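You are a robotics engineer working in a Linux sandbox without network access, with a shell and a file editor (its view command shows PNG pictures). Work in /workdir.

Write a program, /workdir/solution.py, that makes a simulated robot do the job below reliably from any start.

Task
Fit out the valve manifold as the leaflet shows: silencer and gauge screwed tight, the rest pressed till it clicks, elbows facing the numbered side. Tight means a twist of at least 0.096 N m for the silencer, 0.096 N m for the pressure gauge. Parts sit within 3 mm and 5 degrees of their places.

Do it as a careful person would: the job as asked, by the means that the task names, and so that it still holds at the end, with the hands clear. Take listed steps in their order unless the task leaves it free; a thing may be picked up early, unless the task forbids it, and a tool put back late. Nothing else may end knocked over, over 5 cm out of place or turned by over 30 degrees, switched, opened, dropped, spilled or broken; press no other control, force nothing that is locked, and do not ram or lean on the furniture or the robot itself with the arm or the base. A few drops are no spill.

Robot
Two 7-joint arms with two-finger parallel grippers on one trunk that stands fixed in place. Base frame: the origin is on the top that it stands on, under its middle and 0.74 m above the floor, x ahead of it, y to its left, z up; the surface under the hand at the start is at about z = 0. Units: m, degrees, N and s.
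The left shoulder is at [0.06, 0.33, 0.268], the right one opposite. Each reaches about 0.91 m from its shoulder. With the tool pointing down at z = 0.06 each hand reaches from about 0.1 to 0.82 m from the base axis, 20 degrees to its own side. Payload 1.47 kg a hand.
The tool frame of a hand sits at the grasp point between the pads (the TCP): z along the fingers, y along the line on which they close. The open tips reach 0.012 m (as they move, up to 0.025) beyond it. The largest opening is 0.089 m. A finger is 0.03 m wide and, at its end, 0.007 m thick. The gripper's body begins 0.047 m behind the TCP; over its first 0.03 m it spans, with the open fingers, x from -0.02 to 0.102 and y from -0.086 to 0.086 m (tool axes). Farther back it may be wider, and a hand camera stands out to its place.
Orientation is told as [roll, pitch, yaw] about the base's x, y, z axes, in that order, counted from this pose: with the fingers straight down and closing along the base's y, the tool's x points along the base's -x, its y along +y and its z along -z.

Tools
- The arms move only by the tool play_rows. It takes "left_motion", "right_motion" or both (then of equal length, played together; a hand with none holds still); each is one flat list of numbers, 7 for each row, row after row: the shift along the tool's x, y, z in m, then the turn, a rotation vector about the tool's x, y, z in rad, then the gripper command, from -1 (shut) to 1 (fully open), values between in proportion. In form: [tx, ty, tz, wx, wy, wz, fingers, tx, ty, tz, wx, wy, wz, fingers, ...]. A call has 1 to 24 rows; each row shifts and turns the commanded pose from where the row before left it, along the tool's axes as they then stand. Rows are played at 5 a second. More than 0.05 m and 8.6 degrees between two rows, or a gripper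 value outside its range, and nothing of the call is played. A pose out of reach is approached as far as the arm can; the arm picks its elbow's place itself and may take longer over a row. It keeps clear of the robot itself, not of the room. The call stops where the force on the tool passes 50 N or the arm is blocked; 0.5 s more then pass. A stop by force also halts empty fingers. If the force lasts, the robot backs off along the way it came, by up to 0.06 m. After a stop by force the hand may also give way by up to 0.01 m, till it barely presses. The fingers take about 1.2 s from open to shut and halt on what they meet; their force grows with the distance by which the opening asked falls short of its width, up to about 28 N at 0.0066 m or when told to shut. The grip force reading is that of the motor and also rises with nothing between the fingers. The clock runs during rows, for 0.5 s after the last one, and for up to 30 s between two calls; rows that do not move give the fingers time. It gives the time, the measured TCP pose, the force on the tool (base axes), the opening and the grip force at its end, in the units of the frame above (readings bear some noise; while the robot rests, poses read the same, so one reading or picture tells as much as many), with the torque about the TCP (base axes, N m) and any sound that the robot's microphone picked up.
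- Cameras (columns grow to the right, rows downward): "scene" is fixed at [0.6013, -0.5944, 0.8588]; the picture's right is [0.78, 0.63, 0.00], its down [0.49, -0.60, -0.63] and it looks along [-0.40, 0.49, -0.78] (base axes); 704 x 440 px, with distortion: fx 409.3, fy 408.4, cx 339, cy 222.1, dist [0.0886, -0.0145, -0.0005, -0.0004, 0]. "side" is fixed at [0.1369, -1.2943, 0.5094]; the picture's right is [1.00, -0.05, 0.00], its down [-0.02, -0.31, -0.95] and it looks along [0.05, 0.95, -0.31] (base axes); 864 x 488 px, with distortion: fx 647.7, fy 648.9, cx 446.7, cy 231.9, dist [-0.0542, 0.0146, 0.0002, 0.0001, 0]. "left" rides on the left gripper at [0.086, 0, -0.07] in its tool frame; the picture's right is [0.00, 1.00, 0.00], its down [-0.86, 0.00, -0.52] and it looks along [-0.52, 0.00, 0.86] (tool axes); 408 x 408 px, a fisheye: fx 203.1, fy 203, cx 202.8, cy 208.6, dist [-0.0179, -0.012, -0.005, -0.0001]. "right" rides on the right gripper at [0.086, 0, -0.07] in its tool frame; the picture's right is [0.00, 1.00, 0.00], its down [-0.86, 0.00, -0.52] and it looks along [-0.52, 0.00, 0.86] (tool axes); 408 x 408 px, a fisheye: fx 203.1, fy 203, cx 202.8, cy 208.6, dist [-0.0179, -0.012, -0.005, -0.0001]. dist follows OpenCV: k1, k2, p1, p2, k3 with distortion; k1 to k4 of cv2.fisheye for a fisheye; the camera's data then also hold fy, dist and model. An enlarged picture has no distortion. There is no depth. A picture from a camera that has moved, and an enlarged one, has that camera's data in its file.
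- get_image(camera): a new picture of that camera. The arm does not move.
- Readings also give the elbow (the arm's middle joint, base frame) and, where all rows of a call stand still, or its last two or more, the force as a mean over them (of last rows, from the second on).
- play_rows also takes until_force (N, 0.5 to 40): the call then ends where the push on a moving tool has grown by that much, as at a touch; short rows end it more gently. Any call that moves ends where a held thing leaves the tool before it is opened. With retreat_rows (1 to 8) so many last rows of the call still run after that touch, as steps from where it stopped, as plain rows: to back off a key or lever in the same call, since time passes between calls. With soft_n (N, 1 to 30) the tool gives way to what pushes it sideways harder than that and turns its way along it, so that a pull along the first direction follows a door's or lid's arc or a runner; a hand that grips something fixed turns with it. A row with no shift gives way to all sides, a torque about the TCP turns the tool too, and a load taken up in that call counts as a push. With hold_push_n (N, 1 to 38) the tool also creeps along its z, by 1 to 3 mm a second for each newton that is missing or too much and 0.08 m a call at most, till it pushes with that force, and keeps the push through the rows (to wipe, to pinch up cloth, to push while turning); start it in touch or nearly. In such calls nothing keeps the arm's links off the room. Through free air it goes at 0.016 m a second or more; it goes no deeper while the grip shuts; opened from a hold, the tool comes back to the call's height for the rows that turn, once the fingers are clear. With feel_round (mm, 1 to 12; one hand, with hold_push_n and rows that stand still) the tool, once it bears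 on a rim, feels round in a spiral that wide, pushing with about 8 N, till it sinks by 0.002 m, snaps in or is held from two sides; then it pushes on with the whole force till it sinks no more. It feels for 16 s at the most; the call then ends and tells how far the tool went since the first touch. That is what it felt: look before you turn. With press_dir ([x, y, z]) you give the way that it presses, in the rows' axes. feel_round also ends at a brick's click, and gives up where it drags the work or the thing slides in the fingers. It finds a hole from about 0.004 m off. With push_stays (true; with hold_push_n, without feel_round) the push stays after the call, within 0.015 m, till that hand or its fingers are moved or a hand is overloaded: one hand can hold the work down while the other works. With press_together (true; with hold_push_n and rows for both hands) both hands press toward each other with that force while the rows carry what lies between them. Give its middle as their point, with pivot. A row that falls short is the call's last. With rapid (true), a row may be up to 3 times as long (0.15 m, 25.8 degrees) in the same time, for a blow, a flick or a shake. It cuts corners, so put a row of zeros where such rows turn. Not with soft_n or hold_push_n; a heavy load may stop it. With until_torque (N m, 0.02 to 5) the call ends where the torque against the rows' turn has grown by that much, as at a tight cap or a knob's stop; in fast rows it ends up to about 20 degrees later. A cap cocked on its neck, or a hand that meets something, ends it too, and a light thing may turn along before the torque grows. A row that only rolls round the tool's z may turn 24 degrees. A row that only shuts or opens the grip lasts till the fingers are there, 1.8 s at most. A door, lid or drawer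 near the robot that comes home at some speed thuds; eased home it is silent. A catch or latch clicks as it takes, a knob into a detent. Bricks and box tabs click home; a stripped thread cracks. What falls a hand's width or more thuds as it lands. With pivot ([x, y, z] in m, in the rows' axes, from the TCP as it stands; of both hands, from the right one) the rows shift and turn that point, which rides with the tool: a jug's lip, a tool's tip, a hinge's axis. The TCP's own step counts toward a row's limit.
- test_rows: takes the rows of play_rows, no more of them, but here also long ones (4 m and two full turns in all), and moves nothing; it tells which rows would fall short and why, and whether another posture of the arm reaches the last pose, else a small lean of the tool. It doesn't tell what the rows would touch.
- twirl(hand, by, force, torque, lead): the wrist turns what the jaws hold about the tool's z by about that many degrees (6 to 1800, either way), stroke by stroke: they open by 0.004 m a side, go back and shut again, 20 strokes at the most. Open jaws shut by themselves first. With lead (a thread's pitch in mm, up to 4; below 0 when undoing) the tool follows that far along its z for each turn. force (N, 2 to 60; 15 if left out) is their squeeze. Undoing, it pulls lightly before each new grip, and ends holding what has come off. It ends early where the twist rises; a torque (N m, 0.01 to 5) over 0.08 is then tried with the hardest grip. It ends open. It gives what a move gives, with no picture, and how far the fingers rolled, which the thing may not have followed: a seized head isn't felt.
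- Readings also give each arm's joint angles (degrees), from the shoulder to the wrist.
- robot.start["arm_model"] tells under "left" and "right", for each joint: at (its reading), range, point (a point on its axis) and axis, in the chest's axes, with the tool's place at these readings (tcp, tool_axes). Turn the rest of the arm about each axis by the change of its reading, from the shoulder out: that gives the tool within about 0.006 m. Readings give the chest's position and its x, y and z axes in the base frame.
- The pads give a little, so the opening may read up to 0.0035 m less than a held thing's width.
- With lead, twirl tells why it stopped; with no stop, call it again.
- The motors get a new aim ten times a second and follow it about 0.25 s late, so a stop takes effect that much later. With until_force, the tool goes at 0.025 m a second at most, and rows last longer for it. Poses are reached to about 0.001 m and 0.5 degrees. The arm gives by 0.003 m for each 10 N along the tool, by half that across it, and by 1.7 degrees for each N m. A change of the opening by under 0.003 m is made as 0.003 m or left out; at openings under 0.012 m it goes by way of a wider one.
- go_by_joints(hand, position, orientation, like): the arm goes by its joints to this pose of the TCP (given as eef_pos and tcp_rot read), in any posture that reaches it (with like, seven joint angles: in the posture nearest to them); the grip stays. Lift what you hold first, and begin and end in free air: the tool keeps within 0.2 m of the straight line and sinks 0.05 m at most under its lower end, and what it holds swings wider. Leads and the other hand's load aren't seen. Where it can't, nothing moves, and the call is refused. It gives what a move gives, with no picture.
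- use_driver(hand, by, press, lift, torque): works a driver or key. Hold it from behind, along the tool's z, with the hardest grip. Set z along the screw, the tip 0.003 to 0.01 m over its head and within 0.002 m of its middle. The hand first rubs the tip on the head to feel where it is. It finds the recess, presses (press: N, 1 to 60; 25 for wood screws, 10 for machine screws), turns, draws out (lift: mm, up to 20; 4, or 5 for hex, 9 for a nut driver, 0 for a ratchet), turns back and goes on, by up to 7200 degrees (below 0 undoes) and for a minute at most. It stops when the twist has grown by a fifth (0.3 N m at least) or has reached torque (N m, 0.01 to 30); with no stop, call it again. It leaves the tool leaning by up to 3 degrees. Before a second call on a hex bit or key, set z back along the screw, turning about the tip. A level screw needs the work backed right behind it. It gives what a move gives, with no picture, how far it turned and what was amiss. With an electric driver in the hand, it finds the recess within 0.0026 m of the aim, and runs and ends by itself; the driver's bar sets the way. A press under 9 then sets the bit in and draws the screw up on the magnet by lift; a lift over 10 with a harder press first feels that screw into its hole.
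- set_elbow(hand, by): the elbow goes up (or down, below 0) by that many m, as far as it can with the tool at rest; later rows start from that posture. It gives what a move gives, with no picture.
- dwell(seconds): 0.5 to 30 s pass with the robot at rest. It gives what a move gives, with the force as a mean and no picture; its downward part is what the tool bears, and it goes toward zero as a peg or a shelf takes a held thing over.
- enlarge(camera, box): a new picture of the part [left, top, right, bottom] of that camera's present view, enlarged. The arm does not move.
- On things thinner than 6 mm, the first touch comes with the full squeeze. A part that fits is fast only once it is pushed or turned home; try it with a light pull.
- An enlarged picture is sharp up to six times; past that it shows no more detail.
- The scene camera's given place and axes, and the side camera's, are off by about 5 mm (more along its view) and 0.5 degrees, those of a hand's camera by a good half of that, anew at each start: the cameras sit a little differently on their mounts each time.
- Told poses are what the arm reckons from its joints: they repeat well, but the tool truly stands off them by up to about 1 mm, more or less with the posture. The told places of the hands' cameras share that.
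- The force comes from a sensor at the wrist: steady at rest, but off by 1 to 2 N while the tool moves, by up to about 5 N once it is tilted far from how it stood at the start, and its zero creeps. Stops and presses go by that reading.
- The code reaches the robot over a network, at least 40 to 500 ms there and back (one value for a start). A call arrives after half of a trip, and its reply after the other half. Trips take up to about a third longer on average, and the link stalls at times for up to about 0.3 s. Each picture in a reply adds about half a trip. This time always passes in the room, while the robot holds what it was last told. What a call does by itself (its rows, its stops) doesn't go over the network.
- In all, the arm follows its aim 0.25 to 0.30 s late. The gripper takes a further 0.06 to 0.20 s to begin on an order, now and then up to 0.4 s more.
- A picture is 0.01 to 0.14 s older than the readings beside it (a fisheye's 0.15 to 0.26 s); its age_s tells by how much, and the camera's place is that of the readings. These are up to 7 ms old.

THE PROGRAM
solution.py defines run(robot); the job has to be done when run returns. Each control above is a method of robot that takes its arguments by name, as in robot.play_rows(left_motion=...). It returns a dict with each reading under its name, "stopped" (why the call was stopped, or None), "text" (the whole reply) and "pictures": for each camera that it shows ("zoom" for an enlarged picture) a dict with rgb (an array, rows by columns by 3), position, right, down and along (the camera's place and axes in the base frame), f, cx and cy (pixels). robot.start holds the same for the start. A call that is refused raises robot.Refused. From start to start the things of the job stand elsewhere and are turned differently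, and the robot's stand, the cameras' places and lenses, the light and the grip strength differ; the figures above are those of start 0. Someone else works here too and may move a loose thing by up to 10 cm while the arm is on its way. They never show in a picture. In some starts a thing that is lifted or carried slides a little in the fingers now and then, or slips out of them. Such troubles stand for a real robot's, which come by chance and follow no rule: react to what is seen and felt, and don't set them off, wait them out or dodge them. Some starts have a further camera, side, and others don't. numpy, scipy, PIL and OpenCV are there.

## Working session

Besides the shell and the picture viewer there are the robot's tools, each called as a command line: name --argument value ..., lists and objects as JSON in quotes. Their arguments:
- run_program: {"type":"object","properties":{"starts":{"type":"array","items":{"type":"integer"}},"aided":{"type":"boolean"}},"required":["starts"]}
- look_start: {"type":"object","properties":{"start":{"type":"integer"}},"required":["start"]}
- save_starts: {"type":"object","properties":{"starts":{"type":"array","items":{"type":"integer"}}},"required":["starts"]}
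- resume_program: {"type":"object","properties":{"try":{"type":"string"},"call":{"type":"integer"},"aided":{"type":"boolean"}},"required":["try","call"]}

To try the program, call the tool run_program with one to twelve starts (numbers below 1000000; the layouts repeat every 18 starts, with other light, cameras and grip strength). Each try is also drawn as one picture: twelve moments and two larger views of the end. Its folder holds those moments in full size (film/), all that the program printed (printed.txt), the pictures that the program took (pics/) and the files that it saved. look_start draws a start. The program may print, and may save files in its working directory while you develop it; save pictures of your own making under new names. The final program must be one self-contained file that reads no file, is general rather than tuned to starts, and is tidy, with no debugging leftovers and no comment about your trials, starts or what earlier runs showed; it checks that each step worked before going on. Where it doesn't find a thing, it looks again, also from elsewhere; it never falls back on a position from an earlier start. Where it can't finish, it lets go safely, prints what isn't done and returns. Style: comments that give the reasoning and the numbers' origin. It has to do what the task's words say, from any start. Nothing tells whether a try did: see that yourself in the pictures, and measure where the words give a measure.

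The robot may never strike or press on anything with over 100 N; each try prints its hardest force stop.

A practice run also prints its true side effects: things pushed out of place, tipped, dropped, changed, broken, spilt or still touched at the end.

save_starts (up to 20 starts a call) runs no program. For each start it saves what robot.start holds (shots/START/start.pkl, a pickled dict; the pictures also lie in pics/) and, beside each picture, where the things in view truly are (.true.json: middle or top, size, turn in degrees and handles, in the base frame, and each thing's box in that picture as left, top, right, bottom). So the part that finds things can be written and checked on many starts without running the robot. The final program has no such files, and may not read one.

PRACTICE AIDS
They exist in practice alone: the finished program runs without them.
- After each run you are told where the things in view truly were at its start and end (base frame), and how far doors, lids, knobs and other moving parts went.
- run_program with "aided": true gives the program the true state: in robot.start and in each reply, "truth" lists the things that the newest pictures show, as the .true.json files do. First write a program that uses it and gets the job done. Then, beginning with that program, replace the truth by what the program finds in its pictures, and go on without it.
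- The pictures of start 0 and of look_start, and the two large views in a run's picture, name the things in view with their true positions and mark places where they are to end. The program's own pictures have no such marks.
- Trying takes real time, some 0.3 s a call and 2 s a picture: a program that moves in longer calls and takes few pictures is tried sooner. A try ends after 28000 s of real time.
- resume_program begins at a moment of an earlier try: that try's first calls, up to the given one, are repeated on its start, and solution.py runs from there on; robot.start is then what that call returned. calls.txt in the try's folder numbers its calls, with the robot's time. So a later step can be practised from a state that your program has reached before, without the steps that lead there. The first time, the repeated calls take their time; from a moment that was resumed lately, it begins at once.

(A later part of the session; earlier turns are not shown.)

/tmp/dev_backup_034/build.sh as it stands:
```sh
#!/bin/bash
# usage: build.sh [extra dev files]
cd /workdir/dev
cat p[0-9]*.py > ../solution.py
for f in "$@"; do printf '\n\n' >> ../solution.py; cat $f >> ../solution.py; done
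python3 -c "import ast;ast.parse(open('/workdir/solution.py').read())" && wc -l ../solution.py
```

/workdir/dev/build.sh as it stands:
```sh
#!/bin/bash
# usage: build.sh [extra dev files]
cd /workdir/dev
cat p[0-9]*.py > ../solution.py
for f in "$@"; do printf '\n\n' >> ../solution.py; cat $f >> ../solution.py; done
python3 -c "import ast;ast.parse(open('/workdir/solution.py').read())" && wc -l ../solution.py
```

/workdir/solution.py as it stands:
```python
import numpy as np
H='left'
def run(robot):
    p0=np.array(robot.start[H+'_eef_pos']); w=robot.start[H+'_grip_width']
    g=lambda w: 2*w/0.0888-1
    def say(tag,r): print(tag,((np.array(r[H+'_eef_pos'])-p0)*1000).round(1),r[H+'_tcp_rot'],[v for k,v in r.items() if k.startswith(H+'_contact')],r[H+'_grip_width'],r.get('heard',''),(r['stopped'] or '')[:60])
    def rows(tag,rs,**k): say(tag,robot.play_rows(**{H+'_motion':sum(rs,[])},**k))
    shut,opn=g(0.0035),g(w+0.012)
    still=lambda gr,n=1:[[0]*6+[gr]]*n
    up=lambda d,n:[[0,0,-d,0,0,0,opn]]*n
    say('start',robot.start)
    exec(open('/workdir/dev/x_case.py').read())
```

```bash
cd /workdir/dev; cat p8_plan.py
```

```text
# ---------------------------------------------------------------- plans

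CORNERS = np.array([(-1, -1, 0), (-1, 1, 0), (1, -1, 0), (1, 1, 0)])
BACK = 0.06  # a grasp begins and ends this far back along the fingers
# An arm with nothing to do waits high over its own end of the table, with its upper arm upright.
PARKED = {hand: tool_pose((0.335, 0.735 * side, 0.3), (0, 0, 90 * side)) for hand, side in SIDE.items()}


class Grasp:
    """The tool's pose in a part's frame, from that of the fingertips, and the part's width there."""

    def __init__(self, fingertips, width):
        self.tool, self.width = fingertips @ shift(z=-tips(width)), width


def taking(kind, spin=0):
    """The grasp that fits a part: from above, with the camera behind it unless spun."""
    x, z, width = kind.take
    return Grasp(frame(-Z, X, (x, 0, z)) @ turn(Z, spin), width)


def giving(thing):
    """The grasp on a part that lies on its side which leaves its top to the other hand."""
    z, width = thing.kind.give
    depth = min((thing.kind.points @ thing.down).max() - 1.5 * MM, 8.5 * MM)
    return Grasp(frame(thing.down, -Z, thing.down * depth + Z * z), width)


def loose_grasps(thing):
    """Any grasps good enough to shift a part, the best first.

    Good ones meet the part on two opposite patches that do not lie at the edge of the pads.
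    """
    skin, found = apply(thing.pose, thing.kind.skin), []
    along = thing.pose[:3, :3] @ (X if abs(thing.pose[2, 0]) < 0.5 else Y)
    for spin, lean, lift in itertools.product(range(0, 360, 15), (0, 15, -15, 30, -30, 45), (1.5, 6.5, 20)):
        R = frame(-Z, along) @ turn(Z, spin) @ turn(Y, lean)
        rise = skin[:, 2].min() + (lift + 16 * math.sin(math.radians(abs(lean)))) * MM
        R[:3, 3] = thing.middle + R[:3, 2] * (rise - thing.middle[2]) / R[2, 2]
        points = apply(inv(R), skin) / MM
        for offset in (0, 7, -7, 14, -14, 21, -21):
            aside = offset * turn(Y, -lean)[:3, 0]  # along the table
            x, y, z = (points - aside).T
            sure, maybe = (np.abs(x) < 13) & (z < -2), (np.abs(x) < 18) & (z < 1.5)
            if sure.sum() < 10 or not 6 < np.ptp(y[maybe]) < 76:
                continue
            low, high = y[maybe].min(), y[maybe].max()
            patches = [np.c_[x, z][maybe & (np.abs(y - face) < 0.5)] for face in (low, high)]
            overlap = np.minimum(*[p.max(0) for p in patches]) - np.maximum(*[p.min(0) for p in patches])
            doubt = high - low - np.ptp(y[sure])
            if overlap.min() > -1.5 and doubt < 0.7:  # a part that widens past the pads would be squeezed out
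                cost = doubt + abs(offset) / 10 + abs(lean) / 15 + lift / 5 - min(overlap.max(), 10) / 5
                tip = inv(thing.pose) @ R @ pose(p=(aside + Y * (low + high) / 2) * MM)
                found.append((cost, Grasp(tip, (high - low) * MM)))
    return [grasp for _, grasp in sorted(found, key=lambda f: f[0])]


def nearest_hands(thing):
    return sorted(HANDS, key=lambda hand: -SIDE[hand] * thing.middle[1])


class Plan:
    """Which hand picks a part and how; then it is fitted by `fitter`, or put down as `aside`.

    With an opening of 0 the part is not picked, but pushed there.
    """

    def __init__(self, thing, hand, grasp, opening, fitter=None, aside=None):
        self.thing, self.hand, self.grasp, self.opening = thing, hand, grasp, opening
        self.fitter, self.aside = fitter, aside


class Planner:
    """Chooses grasps and ways that keep clear of all that is known to stand on the bench."""

    def __init__(self, arms, bench):
        self.arms, self.bench = arms, bench
        trunk = np.linspace((-0.02, 0, 0.3), (-0.02, 0, 0.6), 7)
        self.others = {hand: np.vstack([trunk, arms[other].spine(arms[other].joints(PARKED[other]))])
                       for hand, other in OTHER.items()}
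        self.barred = {hand: [] for hand in HANDS}  # poses that the arm has turned out not to reach

    def reaches(self, hand, T, opening=WIDEST, folded=False):
        """Whether the joints allow the pose, and the controller will find it clear of the robot itself.

        That takes 0.13 m (two links' radii) from the trunk and the other arm, and room for the knuckles.
        """
        arm, others = self.arms[hand], self.others[hand]
        q = arm.joints(T)
        wrist, knuckles = apply(T, (0, 0, -0.2)), apply(T, np.outer((1, -1), Y) * (0.079 + 0.4 * opening) - 0.045 * Z)
        return q is not None and arm.allows(q, folded) and cdist(arm.spine(q), others).min() > 0.13 \
            and cdist(knuckles[:, :2], [self.arms[OTHER[hand]].shoulder[:2]]).min() > 0.06 \
            and all(np.linalg.norm(wrist - apply(bad, (0, 0, -0.2))) > 0.02 for bad in self.barred[hand])

    def opening(self, hands, T, width, heights):
        """The first of these hands that can come to T along its fingers, and its opening; or None."""
        for play, margin in ((12, 4), (9, 2), (6, 1)):
            opening = min(width + play * MM, WIDEST)
            cloud = hand_cloud(round(opening / MM), margin)
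            if all(heights.fits(T @ shift(z=-back), cloud) for back in (0, 0.01, 0.03, BACK)):
                return next(((hand, opening) for hand in hands
                             if all(self.reaches(hand, T @ shift(z=-back), opening) for back in (0, BACK))), None)
        return None

    def fitting(self, hand, kind, grasp, heights):
        """The part's pose at its seat, spun if it is round, where this hand can bring it there; or None."""
        cloud = hand_cloud(round(grasp.width / MM) + 10, 2)
        spun = math.degrees(math.atan2(grasp.tool[1, 0], grasp.tool[0, 0]))
        for spin in np.array([0, 45, -45]) - spun if kind.round else (0,):
            place = self.bench.seat(kind) @ turn(Z, spin)
            T = place @ grasp.tool
            if heights.fits(T, cloud) and all(self.reaches(hand, moved(T, Z * up), grasp.width, kind.thread)
                                              for up in (0, BACK)):
                return place
        return None

    def direct(self, thing, heights):
        """A plan that gets the part from where it lies to its seat in one go, or None."""
        kind = thing.kind
        hands = nearest_hands(thing)
        if thing.pose[2, 2] > 0.5:
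            spins = sorted(range(0, 360, 30 if kind.round else 180),
                           key=lambda spin: -taking(kind, spin).tool[:3, 0] @ thing.pose[2, :3].round(1))
            for spin, hand in itertools.product(spins, hands):
                grasp = taking(kind, spin)
                way = self.opening([hand], thing.pose @ grasp.tool, grasp.width, heights)
                if way and self.fitting(hand, kind, grasp, heights) is not None:
                    return Plan(thing, hand, grasp, way[1], fitter=hand)
        elif abs(thing.down[1]) == 1:
            grasp = giving(thing)
            givers = (hand for hand in hands
                      if self.fitting(OTHER[hand], kind, taking(kind), heights) is not None)
            way = self.opening(givers, thing.pose @ grasp.tool, grasp.width, heights)
            if way:
                return Plan(thing, way[0], grasp, way[1], fitter=OTHER[way[0]])
        return None

    def room(self, points, heights):
        """How far the bare mat stretches round each point. Close to the arms' columns it is of no use."""
        bare = (heights.z < MM) & self.bench.top
        columns = cdist(points[:, :2], [arm.shoulder[:2] for arm in self.arms.values()]).min(1) - 0.085
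        return np.minimum(cv2.distanceTransform(bare.astype(np.uint8), cv2.DIST_L2, 5)[heights.cells(points)] * MM,
                          columns)

    def spots(self, near, heights):
        """Free places on the mat, the nearest first; room counts up to 70 mm, half a hand."""
        grid = np.mgrid[0.12:0.5:0.02, -0.5:0.51:0.02, 0:1].reshape(3, -1).T
        room = self.room(grid, heights)
        order = np.argsort(np.linalg.norm(grid - near, axis=1) - 20 * np.minimum(room, 0.07))
        spots = []
        for spot in grid[order][room[order] > 0.042]:
            if all(np.linalg.norm(spot - other) > 0.09 for other in spots):
                spots.append(spot)
        return spots

    def detour(self, thing, heights):
        """A plan that lifts the part to a place from which it has a direct one, or None.

        A part that rests the wrong way is set down well past its balance, and drops on a better side.
        """
        kind, spots, grasps = thing.kind, self.spots(thing.middle, heights), loose_grasps(thing)

        @functools.lru_cache(maxsize=None)
        def serves(rest, k, yaw):  # even if the part lands 8 mm off
            down = np.array(rest)
            return all(self.direct(Thing(kind, kind.resting(down, yaw, spots[k] + off), down), heights)
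                       for off in 8 * MM * CORNERS)

        handy = [rest for rest in kind.rests if (rest[2] == -1 or abs(rest[1]) == 1) and rest @ thing.down > -0.1]
        for short, rest in itertools.product((0.3, 1.3), sorted(handy, key=lambda rest: -rest @ thing.down)):
            down = unit(rest + short * thing.down)  # tilted by 73 degrees or, where the hand has no room, by 38
            level, bare = kind.resting(down, 0, np.array((0.5, 0, MM))), Heights()
            ways = ((grasp, self.opening(nearest_hands(thing), thing.pose @ grasp.tool, grasp.width, heights))
                    for grasp in grasps if grasp.tool[:3, 2] @ down > 0.5
                    and bare.fits(level @ grasp.tool, hand_cloud(round(grasp.width / MM) + 6, 1)))
            for grasp, (hand, opening) in itertools.islice(((g, way) for g, way in ways if way), 16):
                for k, yaw in itertools.product(range(len(spots)), range(0, 360, 45)):
                    aside = Thing(kind, kind.resting(down, yaw, spots[k]), rest)
                    if self.opening([hand], moved(aside.pose, Z * MM) @ grasp.tool, grasp.width, heights) \
                            and serves(tuple(rest), k, yaw):
                        return Plan(thing, hand, grasp, opening, aside=aside)
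        return None

    def shove(self, thing, heights, gain=0.004):
        """A plan that pushes a part with shut fingers to where it has so much more room; or None."""
        ways = [far * turn(Z, heading)[:3, 0] for heading in range(0, 360, 15) for far in (0.03, 0.06, 0.09)]
        *room, now = np.minimum(self.room(thing.middle + np.array(ways + [0 * X]), heights), 0.05)
        points = thing.points
        tip = hand_cloud(0, 0)[hand_cloud(0, 0)[:, 2] > tips(0) - 0.01]
        for k in np.argsort(np.linalg.norm(ways, axis=1) / 10 - room):
            way, ahead = ways[k], unit(ways[k])
            core = np.linspace(thing.middle, thing.middle + way, 20)[:, None] + 6 * MM * CORNERS
            if room[k] < now + gain or not heights.fits(np.eye(4), core.reshape(-1, 3)):
                continue
            for across, lean, spin, lift in itertools.product((0, 8, -8, 16, -16), (0, -12, -22, 15, 30),
                                                              (90, -90, 0, 180, 45, -45, 135, -135), (2, 7)):
                T = frame(-Z, ahead) @ turn(Z, spin) @ turn(Y, lean)
                T = moved(T, thing.middle + across * MM * np.cross(Z, ahead) - apply(T, (0, 0, tips(0))))
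                fingers = apply(T, tip)
                T = moved(T, ahead * ((points @ ahead).min() - (fingers @ ahead).max() - 3 * MM)
                          + Z * (points[:, 2].min() - fingers[:, 2].min() + lift * MM))
                for hand in nearest_hands(thing):
                    if all(self.opening([hand], moved(T, way * part), 0, heights) for part in (0, 0.3, 0.6, 1)):
                        return Plan(thing, hand, Grasp(inv(thing.pose) @ T @ shift(z=tips(0)), 0), 0,
                                    aside=Thing(thing.kind, moved(thing.pose, way), thing.down))
        return None

    @functools.lru_cache(maxsize=None)
    def shut_in(self, thing):
        """Whether a part lies so near the manifold that those fitted before it will keep the fingers off."""
        outside = np.abs(apply(inv(self.bench.manifold), thing.middle)[:2]) - (0.06, 0.175)
        if thing.score < 0.35 or not 0 < outside.max() < 0.07:
            return False
        later = Heights(self.bench.fixed.z)
        for kind, place, _ in STEPS[:max(k for k, step in enumerate(STEPS) if step[0] is thing.kind)]:
            later.add(kind.solids, self.bench.place(place))
        later.z = cv2.dilate(later.z, np.ones((11, 11)))  # a part seen from afar may be 5 mm off
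        return not any(self.opening(HANDS, thing.pose @ grasp.tool, grasp.width, later)
                       for grasp in loose_grasps(thing))

    def plan(self, thing):
        """The next thing to do about a part, which may be to lift a neighbour out of its way; or None."""
        def any_plan(heights):
            return due and self.direct(thing, heights) or self.detour(thing, heights) or self.shove(thing, heights)

        bench = self.bench
        due = thing.kind is bench.missing()[0]
        plan = any_plan(bench.heights(thing))
        for other in bench.loose:
            if plan is None and 0 < np.linalg.norm(other.middle - thing.middle) < 0.12 \
                    and any_plan(bench.heights(thing, other)):
                plan = self.detour(other, bench.heights(other))
        return plan or self.shove(thing, bench.heights(thing), gain=-0.004)  # along the wall that it lies at

    def laying(self, hand, load, width, near):
        """An upright pose in which the hand can leave its load on the mat."""
        heights = self.bench.heights()
        lowest = max(load.points[:, 2].max(), tips(width) + MM)
        for spot, yaw in itertools.product(self.spots(near, heights), (180, 90, -90, 0)):
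            T = tool_pose(spot + lowest * Z, (0, 0, yaw))
            if self.opening([hand], T, width, heights):
                return T
        raise Trouble(f"there is no free place for the {load.kind.name}")

    def meeting(self, giver, taker_on_giver):
        """The giver's pose for a handover, where the hands meet at right angles, each leaning by 45 degrees.

        It is low and over open mat, so that a part which slips stays where it can be picked up.
        """
        heights, side = self.bench.heights(), SIDE[giver]
        sites = np.mgrid[0.3:0.47:0.04, -0.32:0.33:0.08, 0.09:0.16:0.03].reshape(3, -1).T
        cost = sites[:, 2] + 0.1 * np.abs(sites[:, 1]) - np.minimum(self.room(sites, self.bench.fixed), 0.12)
        for site in sites[np.argsort(cost)]:
            T = frame((0, -side, -1), np.array((0, side, -1)), site)
            poses = [(hand, P @ shift(z=-back)) for back in (0, BACK)
                     for hand, P in ((giver, T), (OTHER[giver], T @ taker_on_giver))]
            if all(heights.fits(moved(P, -0.02 * Z), hand_cloud(round(WIDEST / MM), 12)) and self.reaches(hand, P)
                   for hand, P in poses):
                return T
        raise Trouble("there is no room for the hands to meet")

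    def lookout(self, thing, plan, turned):
        """A hand and an upright pose for a close look at a part, turned by so much from the planned grasp."""
        heights, cloud = self.bench.heights(), hand_cloud(round(WIDEST / MM), 10)
        like = apply(turn(Z, turned), (thing.pose @ plan.grasp.tool)[:3, 0] if plan else X)
        for hand, spin, (aside, up) in itertools.product(
                [plan.hand, OTHER[plan.hand]] if plan else nearest_hands(thing),
                (0, 30, -30, 60, -60, 90, -90, 135, -135, 180),
                ((0, 0.09), (0, 0.12), (0.06, 0.14), (0.1, 0.15), (-0.1, 0.1))):
            T = frame(-Z, like, thing.middle + up * Z) @ turn(Z, spin) @ shift(aside)
            if heights.fits(moved(T, -0.01 * Z), cloud) and self.reaches(hand, T):
                return hand, T
        raise Trouble(f"neither hand gets a close look at the {thing.kind.name}")

    def route(self, hand, start, roll, goal, width, load):
        """Up, across and down: the lowest way with 15 mm to spare.

        It goes across by the joints, which takes the wrist's roll round the side that has no
        stop. Where that would brush something, the arm draws in or stretches on the way, or
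        the way up and down slants toward the middle of its reach.
        """
        arm, heights = self.arms[hand], self.bench.heights()
        middle = np.array((0.33, 0.15 * SIDE[hand], 0))
        # Drawing in by 15 degrees is a longer way round than rising by 60 mm.
        ways = sorted(itertools.product((0.1, 0.13, 0.16, 0.2, 0.3), (0, 15, -15, 30, 45)),
                      key=lambda way: way[0] + abs(way[1]) / 250)
        for margin, slant, (level, drawn) in itertools.product((12, 1), (0, 0.06, 0.12), [(0, 0)] + ways):
            cloud = np.vstack([hand_cloud(round(width / MM), margin)] + ([load.points[::4]] if load else []))
            ends = [moved(T, Z * max(level - T[2, 3], 0) + slant * unit((middle - T[:3, 3]) * (1, 1, 0)))
                    for T in (start, goal)]
            first, last = (arm.joints(T) for T in ends)
            if first is None or last is None:
                continue
            first[6] += 360 * round((roll - first[6]) / 360)
            across = []
            for part in np.linspace(0, 1, int(np.abs(last - first).max()) + 3)[1:-1]:
                bend = np.array([0, -1, 0, 1, 0, 0, 0]) * drawn * math.sin(math.pi * part)
                across.append(arm.forward(first + (last - first) * part + bend)[0])
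                across[-1][2, 3] = ends[0][2, 3] + (ends[1][2, 3] - ends[0][2, 3]) * part
            if all(heights.fits(moved(T, -0.015 * Z), cloud) for T in across):
                # A row that stands still at each corner keeps the arm from cutting it.
                return straight(start, ends[0]) + ends[:1] + paced(ends[:1] + across + ends[1:]) \
                    + ends[1:] + straight(ends[1], goal)
        raise Trouble(f"the {hand} hand has no free way to {goal[:3, 3].round(2)}")
```

```bash
cd /workdir/dev; cat p9_job.py; cat log.py; cat RESUME
```

```text
# ---------------------------------------------------------------- the job

class Fitter:
    """Does the leaflet's steps. One arm moves at a time, while the other waits or holds still."""

    def __init__(self, robot):
        self.body = Body(robot)
        self.bench = Bench([arm.shoulder for arm in self.body.arms.values()])
        self.planner = Planner(self.body.arms, self.bench)
        self.load = dict.fromkeys(HANDS)  # the part in each hand, with its pose in the tool's frame
        self.surveys = 0

    # ---- moving

    def check(self, hand, stopped=None):
        """Raise if the last motion was stopped or the fingers have lost their part."""
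        load = self.load[hand]
        if load and self.body.width(hand) < self.body.asked[hand] + 2 * MM:
            self.load[hand] = None
            raise Trouble(f"the {load.kind.name} is no longer in the {hand} hand")
        if stopped:
            raise Trouble(f"the {hand} arm was stopped: {stopped}")

    def move(self, hand, T, within=1.0, step=0.048):
        """Go straight to T, and correct what friction in the joints leaves over (mm)."""
        for _ in range(3):
            if np.linalg.norm(self.body.tool(hand)[:3, 3] - T[:3, 3]) < within * MM \
                    and angle(inv(T) @ self.body.tool(hand)) < within:
                return
            self.check(hand, self.body.line(hand, T, step))
        if np.linalg.norm(self.body.tool(hand)[:3, 3] - T[:3, 3]) > (within + 2) * MM:
            self.planner.barred[hand].append(T)
            raise Trouble(f"the {hand} hand does not get to {T[:3, 3].round(2)}")

    def travel(self, hand, T, within):
        """Go to T through free air. An arm that has wound itself up on the way starts afresh from where it parks."""
        body = self.body
        for afresh in (False, True):
            if afresh:
                body.line(hand, moved(body.tool(hand), Z * max(0.25 - body.tool(hand)[2, 3], 0)))
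                body.posture(hand, PARKED[hand], body.arms[hand].joints(PARKED[hand]))
            path = self.planner.route(hand, body.tool(hand), body.joints(hand)[6], T,
                                      max(body.width(hand), body.asked[hand]), self.load[hand])
            self.check(hand, body.follow({hand: path}))
            if body.joints(hand)[5] > FLIPPED and np.linalg.norm((body.tool(hand) - T)[:3, 3]) < 0.03:
                break
        self.move(hand, T, within)

    def parked(self, hand):
        return np.linalg.norm(self.body.tool(hand)[:3, 3] - PARKED[hand][:3, 3]) < 0.03

    def park(self, hand, tucked=False):
        """Wait in the elbow-up posture; tucked, with the shoulder's wide housing turned to the back."""
        body = self.body
        if not self.parked(hand):
            self.travel(hand, PARKED[hand], within=10)
        like = body.arms[hand].joints(PARKED[hand])
        if tucked:  # with the upper arm upright, the first and the third joint turn about one line
            like[[0, 2]] = -170, like[0] + 170
        if abs(body.joints(hand)[0] - like[0]) > 20:
            body.posture(hand, PARKED[hand], like)

    def swing_out(self, hand, T):
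        """Go to T and swing the folded elbow aside, away from the trunk, where the wrist has room to twirl."""
        self.park(hand)  # this sets the shoulder's angles straight, which drift on the way
        self.go(hand, T)
        self.body.posture(hand, T, self.body.arms[hand].joints(T) + (28, -5, -45, 0, -45, 5, 0))
        self.check(hand)

    def go(self, hand, T, within=3.0):
        """Travel to T, with the other arm out of the way unless it holds a part out."""
        body, other = self.body, OTHER[hand]
        if not self.load[other]:
            near = np.linalg.norm((T[:3, 3] - body.arms[other].shoulder)[:2]) < 0.28
            self.park(other, tucked=near or body.joints(other)[0] < -140)
        if self.parked(hand):
            self.park(hand)
        self.travel(hand, T, within)

    # ---- looking

    def survey(self):
        """Look over the whole table, each time from other places, and enter all the loose parts."""
        body, bench = self.body, self.bench
        x, views = (0.29, 0.35, 0.25)[self.surveys % 3], []
        self.surveys += 1
        for hand in HANDS:
            body.asked[hand] = WIDEST
            for y in (-0.02, 0.21, 0.44, 0.67):  # the camera rides 0.086 m nearer to the middle
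                self.go(hand, pose(PARKED[hand][:3, :3], (x, SIDE[hand] * y, 0.3)), within=10)
                views.append(body.picture(hand))
            if not body.eyes[hand].calibrated:
                body.eyes[hand].learn_mat([view.data["rgb"] for view in views[-4:]])
                body.eyes[hand].calibrate(body.picture(hand, (95, 140, 311, 356)), body.width(hand))
        charts = [Chart(view, WIDEST) for view in views]
        if bench.manifold is None:
            bench.manifold = find_manifold(charts)
            if bench.manifold is None:
                raise Trouble("the manifold is not to be seen")
            lay_out(bench, charts)
        bench.loose = []
        for chart in charts:
            find_parts(chart, bench)

    def look(self, thing, plan):
        """Look at a part from close by, with the hand that is to take it, and enter what is there.

        Returns that hand, and the part as now seen, or None if it shows from none of three sides.
        """
        body, bench = self.body, self.bench
        for turned in (0, 120, -120):
            hand, T = self.planner.lookout(thing, plan, turned)
            body.asked[hand] = WIDEST
            self.go(hand, T)
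            chart = Chart(body.close_up(hand, thing.middle + 0.055 * CORNERS @ T[:3, :3].T), WIDEST)
            bench.loose = [other for other in bench.loose if other is not thing and not chart.shows(other)]
            find_parts(chart, bench)
            seen = [other for other in bench.loose if other.kind is thing.kind and chart.shows(other)]
            if seen:
                return hand, min(seen, key=lambda other: np.linalg.norm(other.middle - thing.middle))
        return hand, None

    # ---- handling

    def feel_down(self, hand, T, force=4):
        """Go the last 25 mm to T slowly enough to stop at a touch. Returns how much is left."""
        self.move(hand, T @ shift(z=-0.025), within=0.7)
        touched = self.body.line(hand, T, step=0.003, until_force=force)
        self.check(hand)
        left = apply(inv(self.body.tool(hand)), T[:3, 3])[2]
        if left > 2 * MM and not touched:
            self.planner.barred[hand].append(T)
        return left

    def close(self, hand, kind, grasp):
        """Squeeze fully: the fingers are asked for 10 mm less than the part's width."""
        self.body.grip(hand, max(grasp.width - 10 * MM, 0))
        self.load[hand] = Thing(kind, inv(grasp.tool))
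        self.check(hand)

    def release(self, hand, opening, pushing=False):
        """Open the fingers, which also ends a push, and draw back."""
        body, self.load[hand] = self.body, None
        body.grip(hand, opening)
        if pushing:  # the arm's aim is still up to 15 mm deep and 9 mm aside; a soft row sets it on the hand again
            body.follow({hand: [body.tool(hand)]}, soft_n=3)
        self.move(hand, body.tool(hand) @ shift(z=-BACK), within=5)

    def reach_for(self, plan):
        hand, thing, T = plan.hand, plan.thing, plan.thing.pose @ plan.grasp.tool
        self.body.asked[hand] = plan.opening
        self.go(hand, T @ shift(z=-BACK))
        if self.feel_down(hand, T) > 2 * MM:
            raise Trouble(f"the fingers met something on their way to the {thing.kind.name}")
        self.bench.loose.remove(thing)

    def pick(self, plan):
        hand, kind = plan.hand, plan.thing.kind
        self.close(hand, kind, plan.grasp)
        if not plan.aside and abs(self.body.width(hand) - plan.grasp.width) > 3 * MM:
            raise Trouble(f"the {kind.name} does not lie as it seemed to")
        self.move(hand, self.body.tool(hand) @ shift(z=-BACK), within=5, step=0.02)

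    def shove(self, plan):
        self.body.line(plan.hand, plan.aside.pose @ plan.grasp.tool, step=0.005, until_force=8)
        self.move(plan.hand, self.body.tool(plan.hand) @ shift(z=-BACK), within=5)
        self.bench.enter(plan.aside)

    def put_aside(self, plan):
        hand, T = plan.hand, plan.aside.pose @ plan.grasp.tool
        self.go(hand, moved(T, BACK * Z))
        self.feel_down(hand, T, force=3)
        self.release(hand, plan.opening)
        self.bench.enter(plan.aside)

    def lay_down(self, hand):
        """Leave what a hand holds on the mat, to be picked up afresh."""
        body = self.body
        T = self.planner.laying(hand, self.load[hand], body.width(hand), body.tool(hand)[:3, 3])
        self.go(hand, moved(T, BACK * Z))
        self.feel_down(hand, T, force=3)
        self.release(hand, body.width(hand) + 12 * MM)

    def hand_over(self, giver, taker):
        body, load = self.body, self.load[giver]
        kind, grasp = load.kind, taking(load.kind)
        self.go(giver, self.planner.meeting(giver, load.pose @ grasp.tool), within=1)
        part = body.tool(giver) @ load.pose
        body.asked[taker] = WIDEST
        self.go(taker, part @ grasp.tool @ shift(z=-BACK), within=1)
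        # The giver's pads centre the part along its x; between them it may have slid and swung.
        view = body.close_up(taker, apply(part, kind.middle + 1.6 * (kind.points - kind.middle)))
        pinch = part @ shift(z=max(kind.give[0], 8 * MM))
        seen, share = refit_held(kind.solids, part, pinch, X, view, (0.7, 3, 2, 6, 0.5, 0.5),
                                 [(hand_outline(body.width(giver)), body.tool(giver))])
        _, across, up = apply(inv(pinch) @ seen @ inv(part), pinch[:3, 3]) * (share > 0.4)
        part = part @ shift(0, across, up)
        # Fingers that come 15 mm wide on either side set a swung part straight as they close.
        body.grip(taker, min(grasp.width + 30 * MM, 0.056))
        if self.feel_down(taker, part @ shift(z=max(-up - MM, 0)) @ grasp.tool) > 4 * MM:
            raise Trouble(f"the {taker} hand met something on its way to the {kind.name}")
        self.check(giver)
        self.close(taker, kind, grasp)
        self.load[taker].pose[2, 3] = (inv(body.tool(taker)) @ part)[2, 3]
        self.release(giver, WIDEST)
        self.park(giver)

    # ---- fitting

    def aim(self, hand, place):
        """From one picture of both, where the part's place truly is and how it sits in the fingers."""
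        body, bench, load, tool = self.body, self.bench, self.load[hand], self.body.tool(hand)
        near = apply(place, load.kind.middle * (1, 1, 0)) + 0.04 * CORNERS
        view = body.close_up(hand, np.vstack([near, apply(tool, load.points)]))
        fingers = (hand_solids(body.width(hand))[:6], tool)
        part, share = refit_held(load.kind.solids, tool @ load.pose, tool @ shift(z=0.015), Y, view,
                                 (2, 0.5, 1, 0.5, 1.5, 0.5), [fingers])
        if share < 0.35 or (inv(load.pose) @ inv(tool) @ part)[2, 2] < math.cos(math.radians(7)):
            raise Trouble(f"the {load.kind.name} sits askew in the fingers")
        load.pose = inv(tool) @ part
        manifold, share = refit(MANIFOLD[1:] + PEGS, bench.manifold, place, [view],
                                (2, 2, 0.3, 0.1, 0.1, 0.5), (12, 8, 4, 2),
                                [fingers, (load.kind.solids, part)] + bench.standing()[1:])
        return manifold @ inv(bench.manifold) @ place if share > 0.3 else place

    def push(self, hand, force, **options):
        """Push straight down with that force, which is reached in two seconds and outlasts the call.

        A stretched arm bends sideways under its own push, with up to half that force, unless it is soft.
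        """
        tool = self.body.tool(hand)
        self.body.follow({hand: [tool] * 12}, hold_push_n=force, press_dir=(-tool[2, :3]).tolist(), **options)
        self.check(hand)

    def set_in(self, hand):
        """Bring the held part into its hole or onto its pegs. Returns its pose when home.

        Once in, a fitting stands 1.3 mm short of home, a thread 4 mm and a valve up to 6 mm; on a rim, 8 or more.
        """
        body, load = self.body, self.load[hand]
        kind = load.kind
        grasp = Grasp(inv(load.pose) @ shift(z=tips(body.width(hand))), body.width(hand))
        planned = self.planner.fitting(hand, kind, grasp, self.bench.heights())
        if planned is None:
            raise Trouble(f"the place of the {kind.name} is not free")
        rim = self.bench.fixed.at(apply(planned, kind.skin[kind.skin[:, 2] < MM] * 1.5)).max() - planned[2, 3]
        over = moved(planned, (rim + 0.02) * Z) @ inv(load.pose)
        if kind.thread and body.arms[hand].joints(over)[3] > FOLDED:
            self.swing_out(hand, moved(over, 0.1 * Z))
        self.go(hand, over, within=1)
        for _ in range(3):
            place = self.aim(hand, planned)
            self.move(hand, moved(place, (rim + 0.002) * Z) @ inv(load.pose), within=0.5)
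            for force, options in ((8, {}), (10, {"feel_round": 4})):
                self.push(hand, force, **options)
                if (body.tool(hand) @ load.pose - place)[2, 3] < 6 * MM:
                    return place
            self.move(hand, moved(body.tool(hand), 0.02 * Z))
        raise Trouble(f"the {kind.name} does not go into its place")

    def sight(self, hand, kind, place, guesses, sigma):
        """How a part stands off its place, by the one of these guesses at it that a close-up bears out best."""
        body = self.body
        view = body.close_up(hand, apply(place, kind.middle + 1.6 * (kind.points - kind.middle)))
        screens = [(hand_solids(body.width(hand))[:6], body.tool(hand)),
                   ([solid for solid in MANIFOLD if not solid.mark], self.bench.manifold)]
        fits = [refit(kind.solids, place @ guess, place, [view], sigma, (16, 10, 6, 3, 2), screens)
                for guess in guesses]
        best = max(share for _, share in fits)
        return next(inv(place) @ seen for seen, share in fits if share > best - 0.05)  # the likelier ones come first

    def press_home(self, hand, kind, place):
        """Press harder and harder until the part clicks. Returns whether it did."""
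        body, opening = self.body, kind.take[2] + 12 * MM
        for force in (18, 24, 30):
            if not body.clicked:
                self.push(hand, force, soft_n=3)
        raised = [shift(z=up * MM) for up in (0, 8, 16)]  # in its place, on the pegs or on the rim
        if not body.clicked and self.sight(hand, kind, place, raised, (0.5, 0.5, 3, 1, 1, 1))[2, 3] > 4 * MM:
            raise Trouble(f"the {kind.name} slid in the fingers and is not in its place")
        self.release(hand, opening, pushing=True)  # under the push, since a slight pull undoes a fitting
        x = kind.take[0]
        top = apply(place, (x, 0, kind.skin[np.abs(kind.skin[:, 0] - x) < 16 * MM, 2].max()))
        for force in (30, 38):  # what slides or tilts in the grip is pressed by the shut fingertips
            if not body.clicked:
                T = frame(-Z, body.tool(hand)[:3, 0], top) @ shift(z=-tips(0))
                body.grip(hand, 0)
                if not -2 < self.feel_down(hand, T @ shift(z=4 * MM)) / MM - 4 < 7.5:  # how far its top stands proud
                    raise Trouble(f"the {kind.name} has not stayed in its place")
                self.push(hand, force, soft_n=3)
                self.release(hand, opening, pushing=True)
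        return body.clicked

    def face(self, elbow):
        """See that a fitted elbow faces the numbered side, to 3 of the 5 degrees allowed.

        It swivels in its port at a touch, and fingers that close on it turn it back.
        """
        body, grasp = self.body, taking(ELBOW)
        T = elbow.pose @ grasp.tool
        hand = min(nearest_hands(elbow), key=lambda hand: (not self.planner.reaches(hand, T), self.parked(hand)))
        self.go(hand, T @ shift(z=-BACK))

        def faces():
            swivelled = [turn(Z, yaw) for yaw in (0, 15, -15, 30, -30)]
            return angle(self.sight(hand, ELBOW, elbow.pose, swivelled, (1, 1, 0.5, 0.1, 0.1, 10))) < 3

        if faces():
            return
        body.grip(hand, 0.044)  # as wide as its neighbours allow
        if self.feel_down(hand, T) > 2 * MM:
            raise Trouble("the fingers met something on their way to a fitted elbow")
        body.clicked = True
        body.grip(hand, grasp.width - 10 * MM)
        self.push(hand, 10, soft_n=3)
        if not self.press_home(hand, ELBOW, elbow.pose):
            raise Stuck("an elbow has come undone and does not click again")
        if not faces():
            raise Trouble("an elbow does not face the numbered side")

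    def screw_home(self, hand, kind, place):
        """Turn the part in until the twist is half as much again as the 0.096 N m that count as tight.

        Returns whether it got so. The thread has three turns of 1.3 mm.
        """
        body, width = self.body, self.body.width(hand)
        # The part stands in its hole by itself, while the tool's axis is set on the thread's.
        self.push(hand, 3, soft_n=3)
        body.grip(hand, width + 8 * MM)
        self.load[hand], tool = None, body.tool(hand)
        tool = frame(-Z, tool[:3, 0], (*place[:2, 3], tool[2, 3]))
        self.move(hand, tool, within=0.5)
        rolled, tight, cramped = 0, False, body.arms[hand].joints(tool)[3] > FOLDED
        for _ in range(24):
            if cramped:  # twirling draws the elbow in again, so it is swung out for each third of a turn
                body.call("set_elbow", hand=hand, by=-0.1)
            reply = body.call("twirl", hand=hand, by=120 if cramped else 1260, force=25, torque=0.15, lead=1.3)
            rolled += reply["fingers rolled"]
            tight = "torque asked for" in str(reply["stopped"])
            if tight and rolled < 360:  # bound within the first turn: it is crossed, so undo it
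                body.call("twirl", hand=hand, by=-rolled - 90, force=25, lead=-1.3)
                rolled, tight = 0, False
            elif tight or rolled > 3600:
                break
            elif reply["stopped"]:  # the arm has run out of room
                self.release(hand, width + 12 * MM)
                self.swing_out(hand, moved(tool, 0.12 * Z))
                self.move(hand, moved(tool, 0.02 * Z))
                self.move(hand, tool, within=0.5)
                cramped = True
            elif rolled > 1800:  # it should be home by now; a light pull tells whether the thread has taken
                self.close(hand, kind, Grasp(inv(place) @ body.tool(hand) @ shift(z=tips(width)), width))
                if not body.line(hand, moved(body.tool(hand), 6 * MM * Z), step=0.002, until_force=6):
                    raise Trouble(f"the thread of the {kind.name} has not taken")
                self.load[hand] = None
        self.release(hand, width + 12 * MM)
        return tight

    def insert(self, hand):
        kind, self.body.clicked = self.load[hand].kind, False
        place = self.set_in(hand)
        if not (self.screw_home if kind.thread else self.press_home)(hand, kind, place):
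            raise Stuck(f"the {kind.name} is in its place but does not {'get tight' if kind.thread else 'click'}")
        self.bench.fitted.append(Thing(kind, place))
        if kind is ELBOW:
            self.face(self.bench.fitted[-1])

    # ---- the steps

    def choose(self, kind):
        """A plan for a part of that kind, made after a close look by the hand that is to act.

        First comes any part that would be shut in later, then one that has fallen on the manifold.
        """
        hand, seen, looked, shut_in = None, None, [], self.planner.shut_in
        for looks in range(10):
            things = sorted((thing for thing in self.bench.loose if thing.kind is kind or shut_in(thing)),
                            key=lambda thing: (thing is not seen, not shut_in(thing),
                                               thing.middle[2] < MANIFOLD_TOP, -thing.score))
            plan = next(filter(None, map(self.planner.plan, things)), None)
            if plan and plan.thing is seen and (plan.hand == hand or looks > 1):
                return plan
            thing = plan.thing if plan else next((thing for thing in things if thing not in looked), None)
            if thing is None:
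                break
            hand, seen = self.look(thing, plan)
            # A poor sight may have been a shadow, and so may one between the valves.
            if seen is None and thing.kind is kind and thing.score > 0.3 and thing.middle[2] < MANIFOLD_TOP:
                raise Trouble(f"the {thing.kind.name} is not where it was")
            looked.append(seen)
        raise Trouble(f"no {kind.name} is found that a hand can take")

    def step(self, kind):
        """One go at a step: it ends with the part fitted, or shifted to where it can be taken."""
        plan = self.choose(kind)
        self.reach_for(plan)
        if not plan.opening:
            return self.shove(plan)
        self.pick(plan)
        if plan.aside:
            return self.put_aside(plan)
        if plan.fitter != plan.hand:
            self.hand_over(plan.hand, plan.fitter)
        return self.insert(plan.fitter)

    def clear(self):
        """Empty the hands that are at work and take them away, an empty one first."""
        body = self.body
        for hand in sorted(HANDS, key=lambda hand: (self.parked(hand), self.load[hand] is not None)):
            if body.tool(hand)[2, 3] < 0.18:  # it may be round a part, on the bench or in the other hand
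                if not self.load[hand]:
                    body.grip(hand, body.width(hand) + 8 * MM)
                self.check(hand, body.line(hand, body.tool(hand) @ shift(z=-BACK)))
            if self.load[hand]:
                self.lay_down(hand)
            self.park(hand)

    @staticmethod
    def insist(action, *arguments):
        """Whether an action gets done without trouble in three goes."""
        for _ in range(3):
            try:
                action(*arguments)
                return True
            except Trouble as trouble:
                print(trouble)
        return False

    def work(self):
        """The steps in their order. After any trouble the hands are cleared and the table is surveyed anew."""
        fitted, goes, surveyed = self.bench.fitted, [0] * len(STEPS), False
        while len(fitted) < len(STEPS) and goes[len(fitted)] < 20:
            kind, _, where = STEPS[len(fitted)]
            goes[len(fitted)] += 1
            try:
                if not surveyed:
                    self.clear()
                    self.survey()
                    surveyed = True
                self.step(kind)
            except Trouble as trouble:
                print(f"{kind.name} {where}: {trouble}")
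                surveyed = False
                if isinstance(trouble, Stuck):
                    break
        undone = [f"{kind.name} {where}" for kind, _, where in STEPS[len(fitted):]]
        if not undone and self.insist(self.clear):  # the later steps may have brushed an elbow
            undone = [f"turning the elbow {where}" for thing, (kind, _, where) in zip(fitted, STEPS)
                      if kind is ELBOW and not self.insist(self.face, thing)]
        if not self.insist(self.clear):
            undone.append("clearing the hands")
        print("Not done: " + ", ".join(undone) if undone else "All parts are fitted.")


def run(robot):
    Fitter(robot).work()
import pickle,time,traceback
np.set_printoptions(suppress=True,linewidth=200)
LOG={'views':[],'marks':[]}; N=[0]; VERBOSE=True
_call=Body.call
def _c(self,control,**a):
    N[0]+=1
    r=_call(self,control,**a); lines=r['text'].split('\n')
    LOG.setdefault('all',[]).append((N[0],control,{k:v for k,v in a.items() if 'motion' not in k},r['text']))
    far=[l for l in lines if 'out of reach' in l and control=='play_rows']
    touch='until_force' in a and r['stopped'] and 'changed by' in r['stopped']
    if 'feel_round' in a: touch=True
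    if control=='go_by_joints': LOG.setdefault('texts',[]).append((N[0],r['text']))
    if control in('twirl','set_elbow') or (r['stopped'] and not touch) or r.get('heard') or far:
        LOG.setdefault('texts',[]).append((N[0],r['text']))
        h=a.get('hand') or [h for h in HANDS if h+'_motion' in a][0]
        extra=[l for l in lines if not l.startswith(('t:','left_','right_','chest','stopped in','heard','stops so')) and 'joints allow' not in l]
        _note('[#%d %s]'%(N[0],' '.join(filter(None,[(r['stopped'] or '').split('; the comm')[0].split('hand): ')[-1][:70],str(r.get('heard','')),str(r.get('fingers rolled','')),' '.join(far).split('can: ')[-1][:90]]))))
    return r
Body.call=_c
_pic=Body.picture
def _p(self,hand,box=None):
    v=_pic(self,hand,box); F=FIT[0]
    who=[f.name for f in traceback.extract_stack() if f.name in('survey','look','hand_over','aim','sight')][-1:]
    LOG['views'].append(dict(n=N[0],h=hand,who=who and who[0],pic=v.data,tool=v.tool,tools={h:self.tool(h) for h in HANDS},w={h:self.width(h) for h in HANDS},
        mount=v.eye.mount,load={h:l and (l.kind.name,l.pose) for h,l in F.load.items()},manifold=F.bench.manifold,fitted=[(t.kind.name,t.pose) for t in F.bench.fitted],
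        loose=[(t.kind.name,t.pose,t.down,t.score) for t in F.bench.loose],truth=self.state.get('truth')))
    return v
Body.picture=_p
BUF=[]
def _note(t): BUF.append(t)
def _flush():
    if BUF: LINES.append(' '.join(BUF)); BUF.clear()
def _wrap(name,show):
    f=getattr(Fitter,name)
    def g(self,*a,**k):
        n=N[0]; r=f(self,*a,**k); s=show(self,r,*a,**k)
        if s: _note(s)
        return r
    setattr(Fitter,name,g)
def _mm(v): return ','.join('%.1f'%x for x in np.array(v)*1000)
_wrap('survey',lambda s,r:'#%d SURVEY '%N[0]+' '.join('%s%.1f'%(t.kind.name[:3],t.score) for t in s.bench.loose))
_wrap('look',lambda s,r,t,p:'#%d look %s %s %s'%(N[0],r[0][0],t.kind.name[:3],r[1] and ('%s %.2f'%(_mm(r[1].middle),r[1].score))))
_wrap('pick',lambda s,r,p:'w%.1f/%.1f%s'%(s.body.width(p.hand)*1000,p.grasp.width*1000,' ASIDE' if p.aside else ''))
_wrap('shove',lambda s,r,p:'SHOVE to %s'%_mm(p.aside.middle))
PL=[None]
def _aim(s,r,h,p): PL[0]=r; return '#%d seat %s'%(N[0],_mm((r-p)[:2,3]))
_wrap('aim',_aim)
def _left(s,h): return '%.1f'%((s.body.tool(h)@s.load[h].pose-PL[0])[2,3]*1000) if s.load[h] else '-'
_wrap('push',lambda s,r,h,f,**k:'%d%s:%s'%(f,'F' if 'feel_round' in k else '',_left(s,h)))
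_wrap('sight',lambda s,r,*a:'sight %s %.1fd'%(_mm(r[:3,3]),np.degrees(rotvec(r)[2])))
def _ins(s,r,h): _note('ok %s t=%.0f'%(h[0],s.body.state['t'])); _flush()
_wrap('insert',_ins)
_rs=refit_held
def refit_held(solids,T,pinch,axis,*a):
    r=_rs(solids,T,pinch,axis,*a); _note('%s %.2f %s %.0fd'%('pass' if axis is X else 'held',r[1],_mm(apply(inv(T),r[0][:3,3])),angle(inv(T)@r[0]))); return r
LINES=[]; _print=print
SAID=[]
def print(*a):
    _flush(); t='#%d '%N[0]+' '.join(map(str,a)); LINES.append(t); _print(t[:200]); SAID.append(a)
    if SAID[-5:]==[a]*5 and 'no longer' not in t: raise RuntimeError('repeats')
FIT=[None]; FIRST=[]
class _Proxy:
    def __init__(s,robot,start): s._r=robot; s.start=start
    def __getattr__(s,k): return getattr(s._r,k)
def _resumed(robot):
    import glob
    run,n=open('/workdir/dev/RESUME').read().split(); n=int(n); N[0]=n
    D=pickle.load(open(glob.glob('/workdir/runs/%s*/log.pkl'%run)[-1],'rb')); K={k.name:k for k,_,_ in STEPS}
    F=Fitter(_Proxy(robot,D['start'])); F.body.state.update(robot.start); LOG['start']=D['start']
    for h,e in F.body.eyes.items(): e.mount=D['mounts'][h]; e.mat=D['mats'][h]; e.calibrated=True; F.body.asked[h]=F.body.width(h)
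    first=[v for v in D['views'] if v['who']=='survey' and v['pic'].get('model')=='fisheye'][:8]; LOG['views']+=first
    v=([v for v in D['views'] if v['n']>n]+D['views'][-1:])[0]; B=F.bench; B.manifold=v['manifold']; F.surveys=1
    lay_out(B,[Chart(View(w['pic'],w['tool'],F.body.eyes[w['h']]),WIDEST) for w in first])
    B.fitted=[Thing(K[k],T) for k,T in v['fitted']]; B.loose=[Thing(K[k],T,d,s) for k,T,d,s in v['loose']]
    return F
def run(robot):
    LOG['start']=dict(robot.start); t=time.process_time()
    try:
        if FIRST:
            STEPS[:]=[STEPS[i] for i in FIRST]+[s for i,s in enumerate(STEPS) if i not in FIRST]; _st=Fitter.step
            def st(self,kind):
                if len(self.bench.fitted)>=len(FIRST): raise Stuck('enough')
                return _st(self,kind)
            Fitter.step=st
        FIT[0]=_resumed(robot) if robot.start['t']>1 else Fitter(robot); FIT[0].work()
    except Exception: print(''.join(traceback.format_exc().splitlines(True)[-7:]))
    if FIT[0]: LOG['mounts']={h:e.mount for h,e in FIT[0].body.eyes.items()}; LOG['mats']={h:e.mat for h,e in FIT[0].body.eyes.items()}
    pickle.dump(LOG,open('log.pkl','wb')); print('cpu %.0f'%(time.process_time()-t)); open('trace.txt','w').write('\n'.join(LINES)+'\n')
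019 242
```

```bash
cd /workdir; dev/build.sh log.py
```

```text
1831 ../solution.py
```

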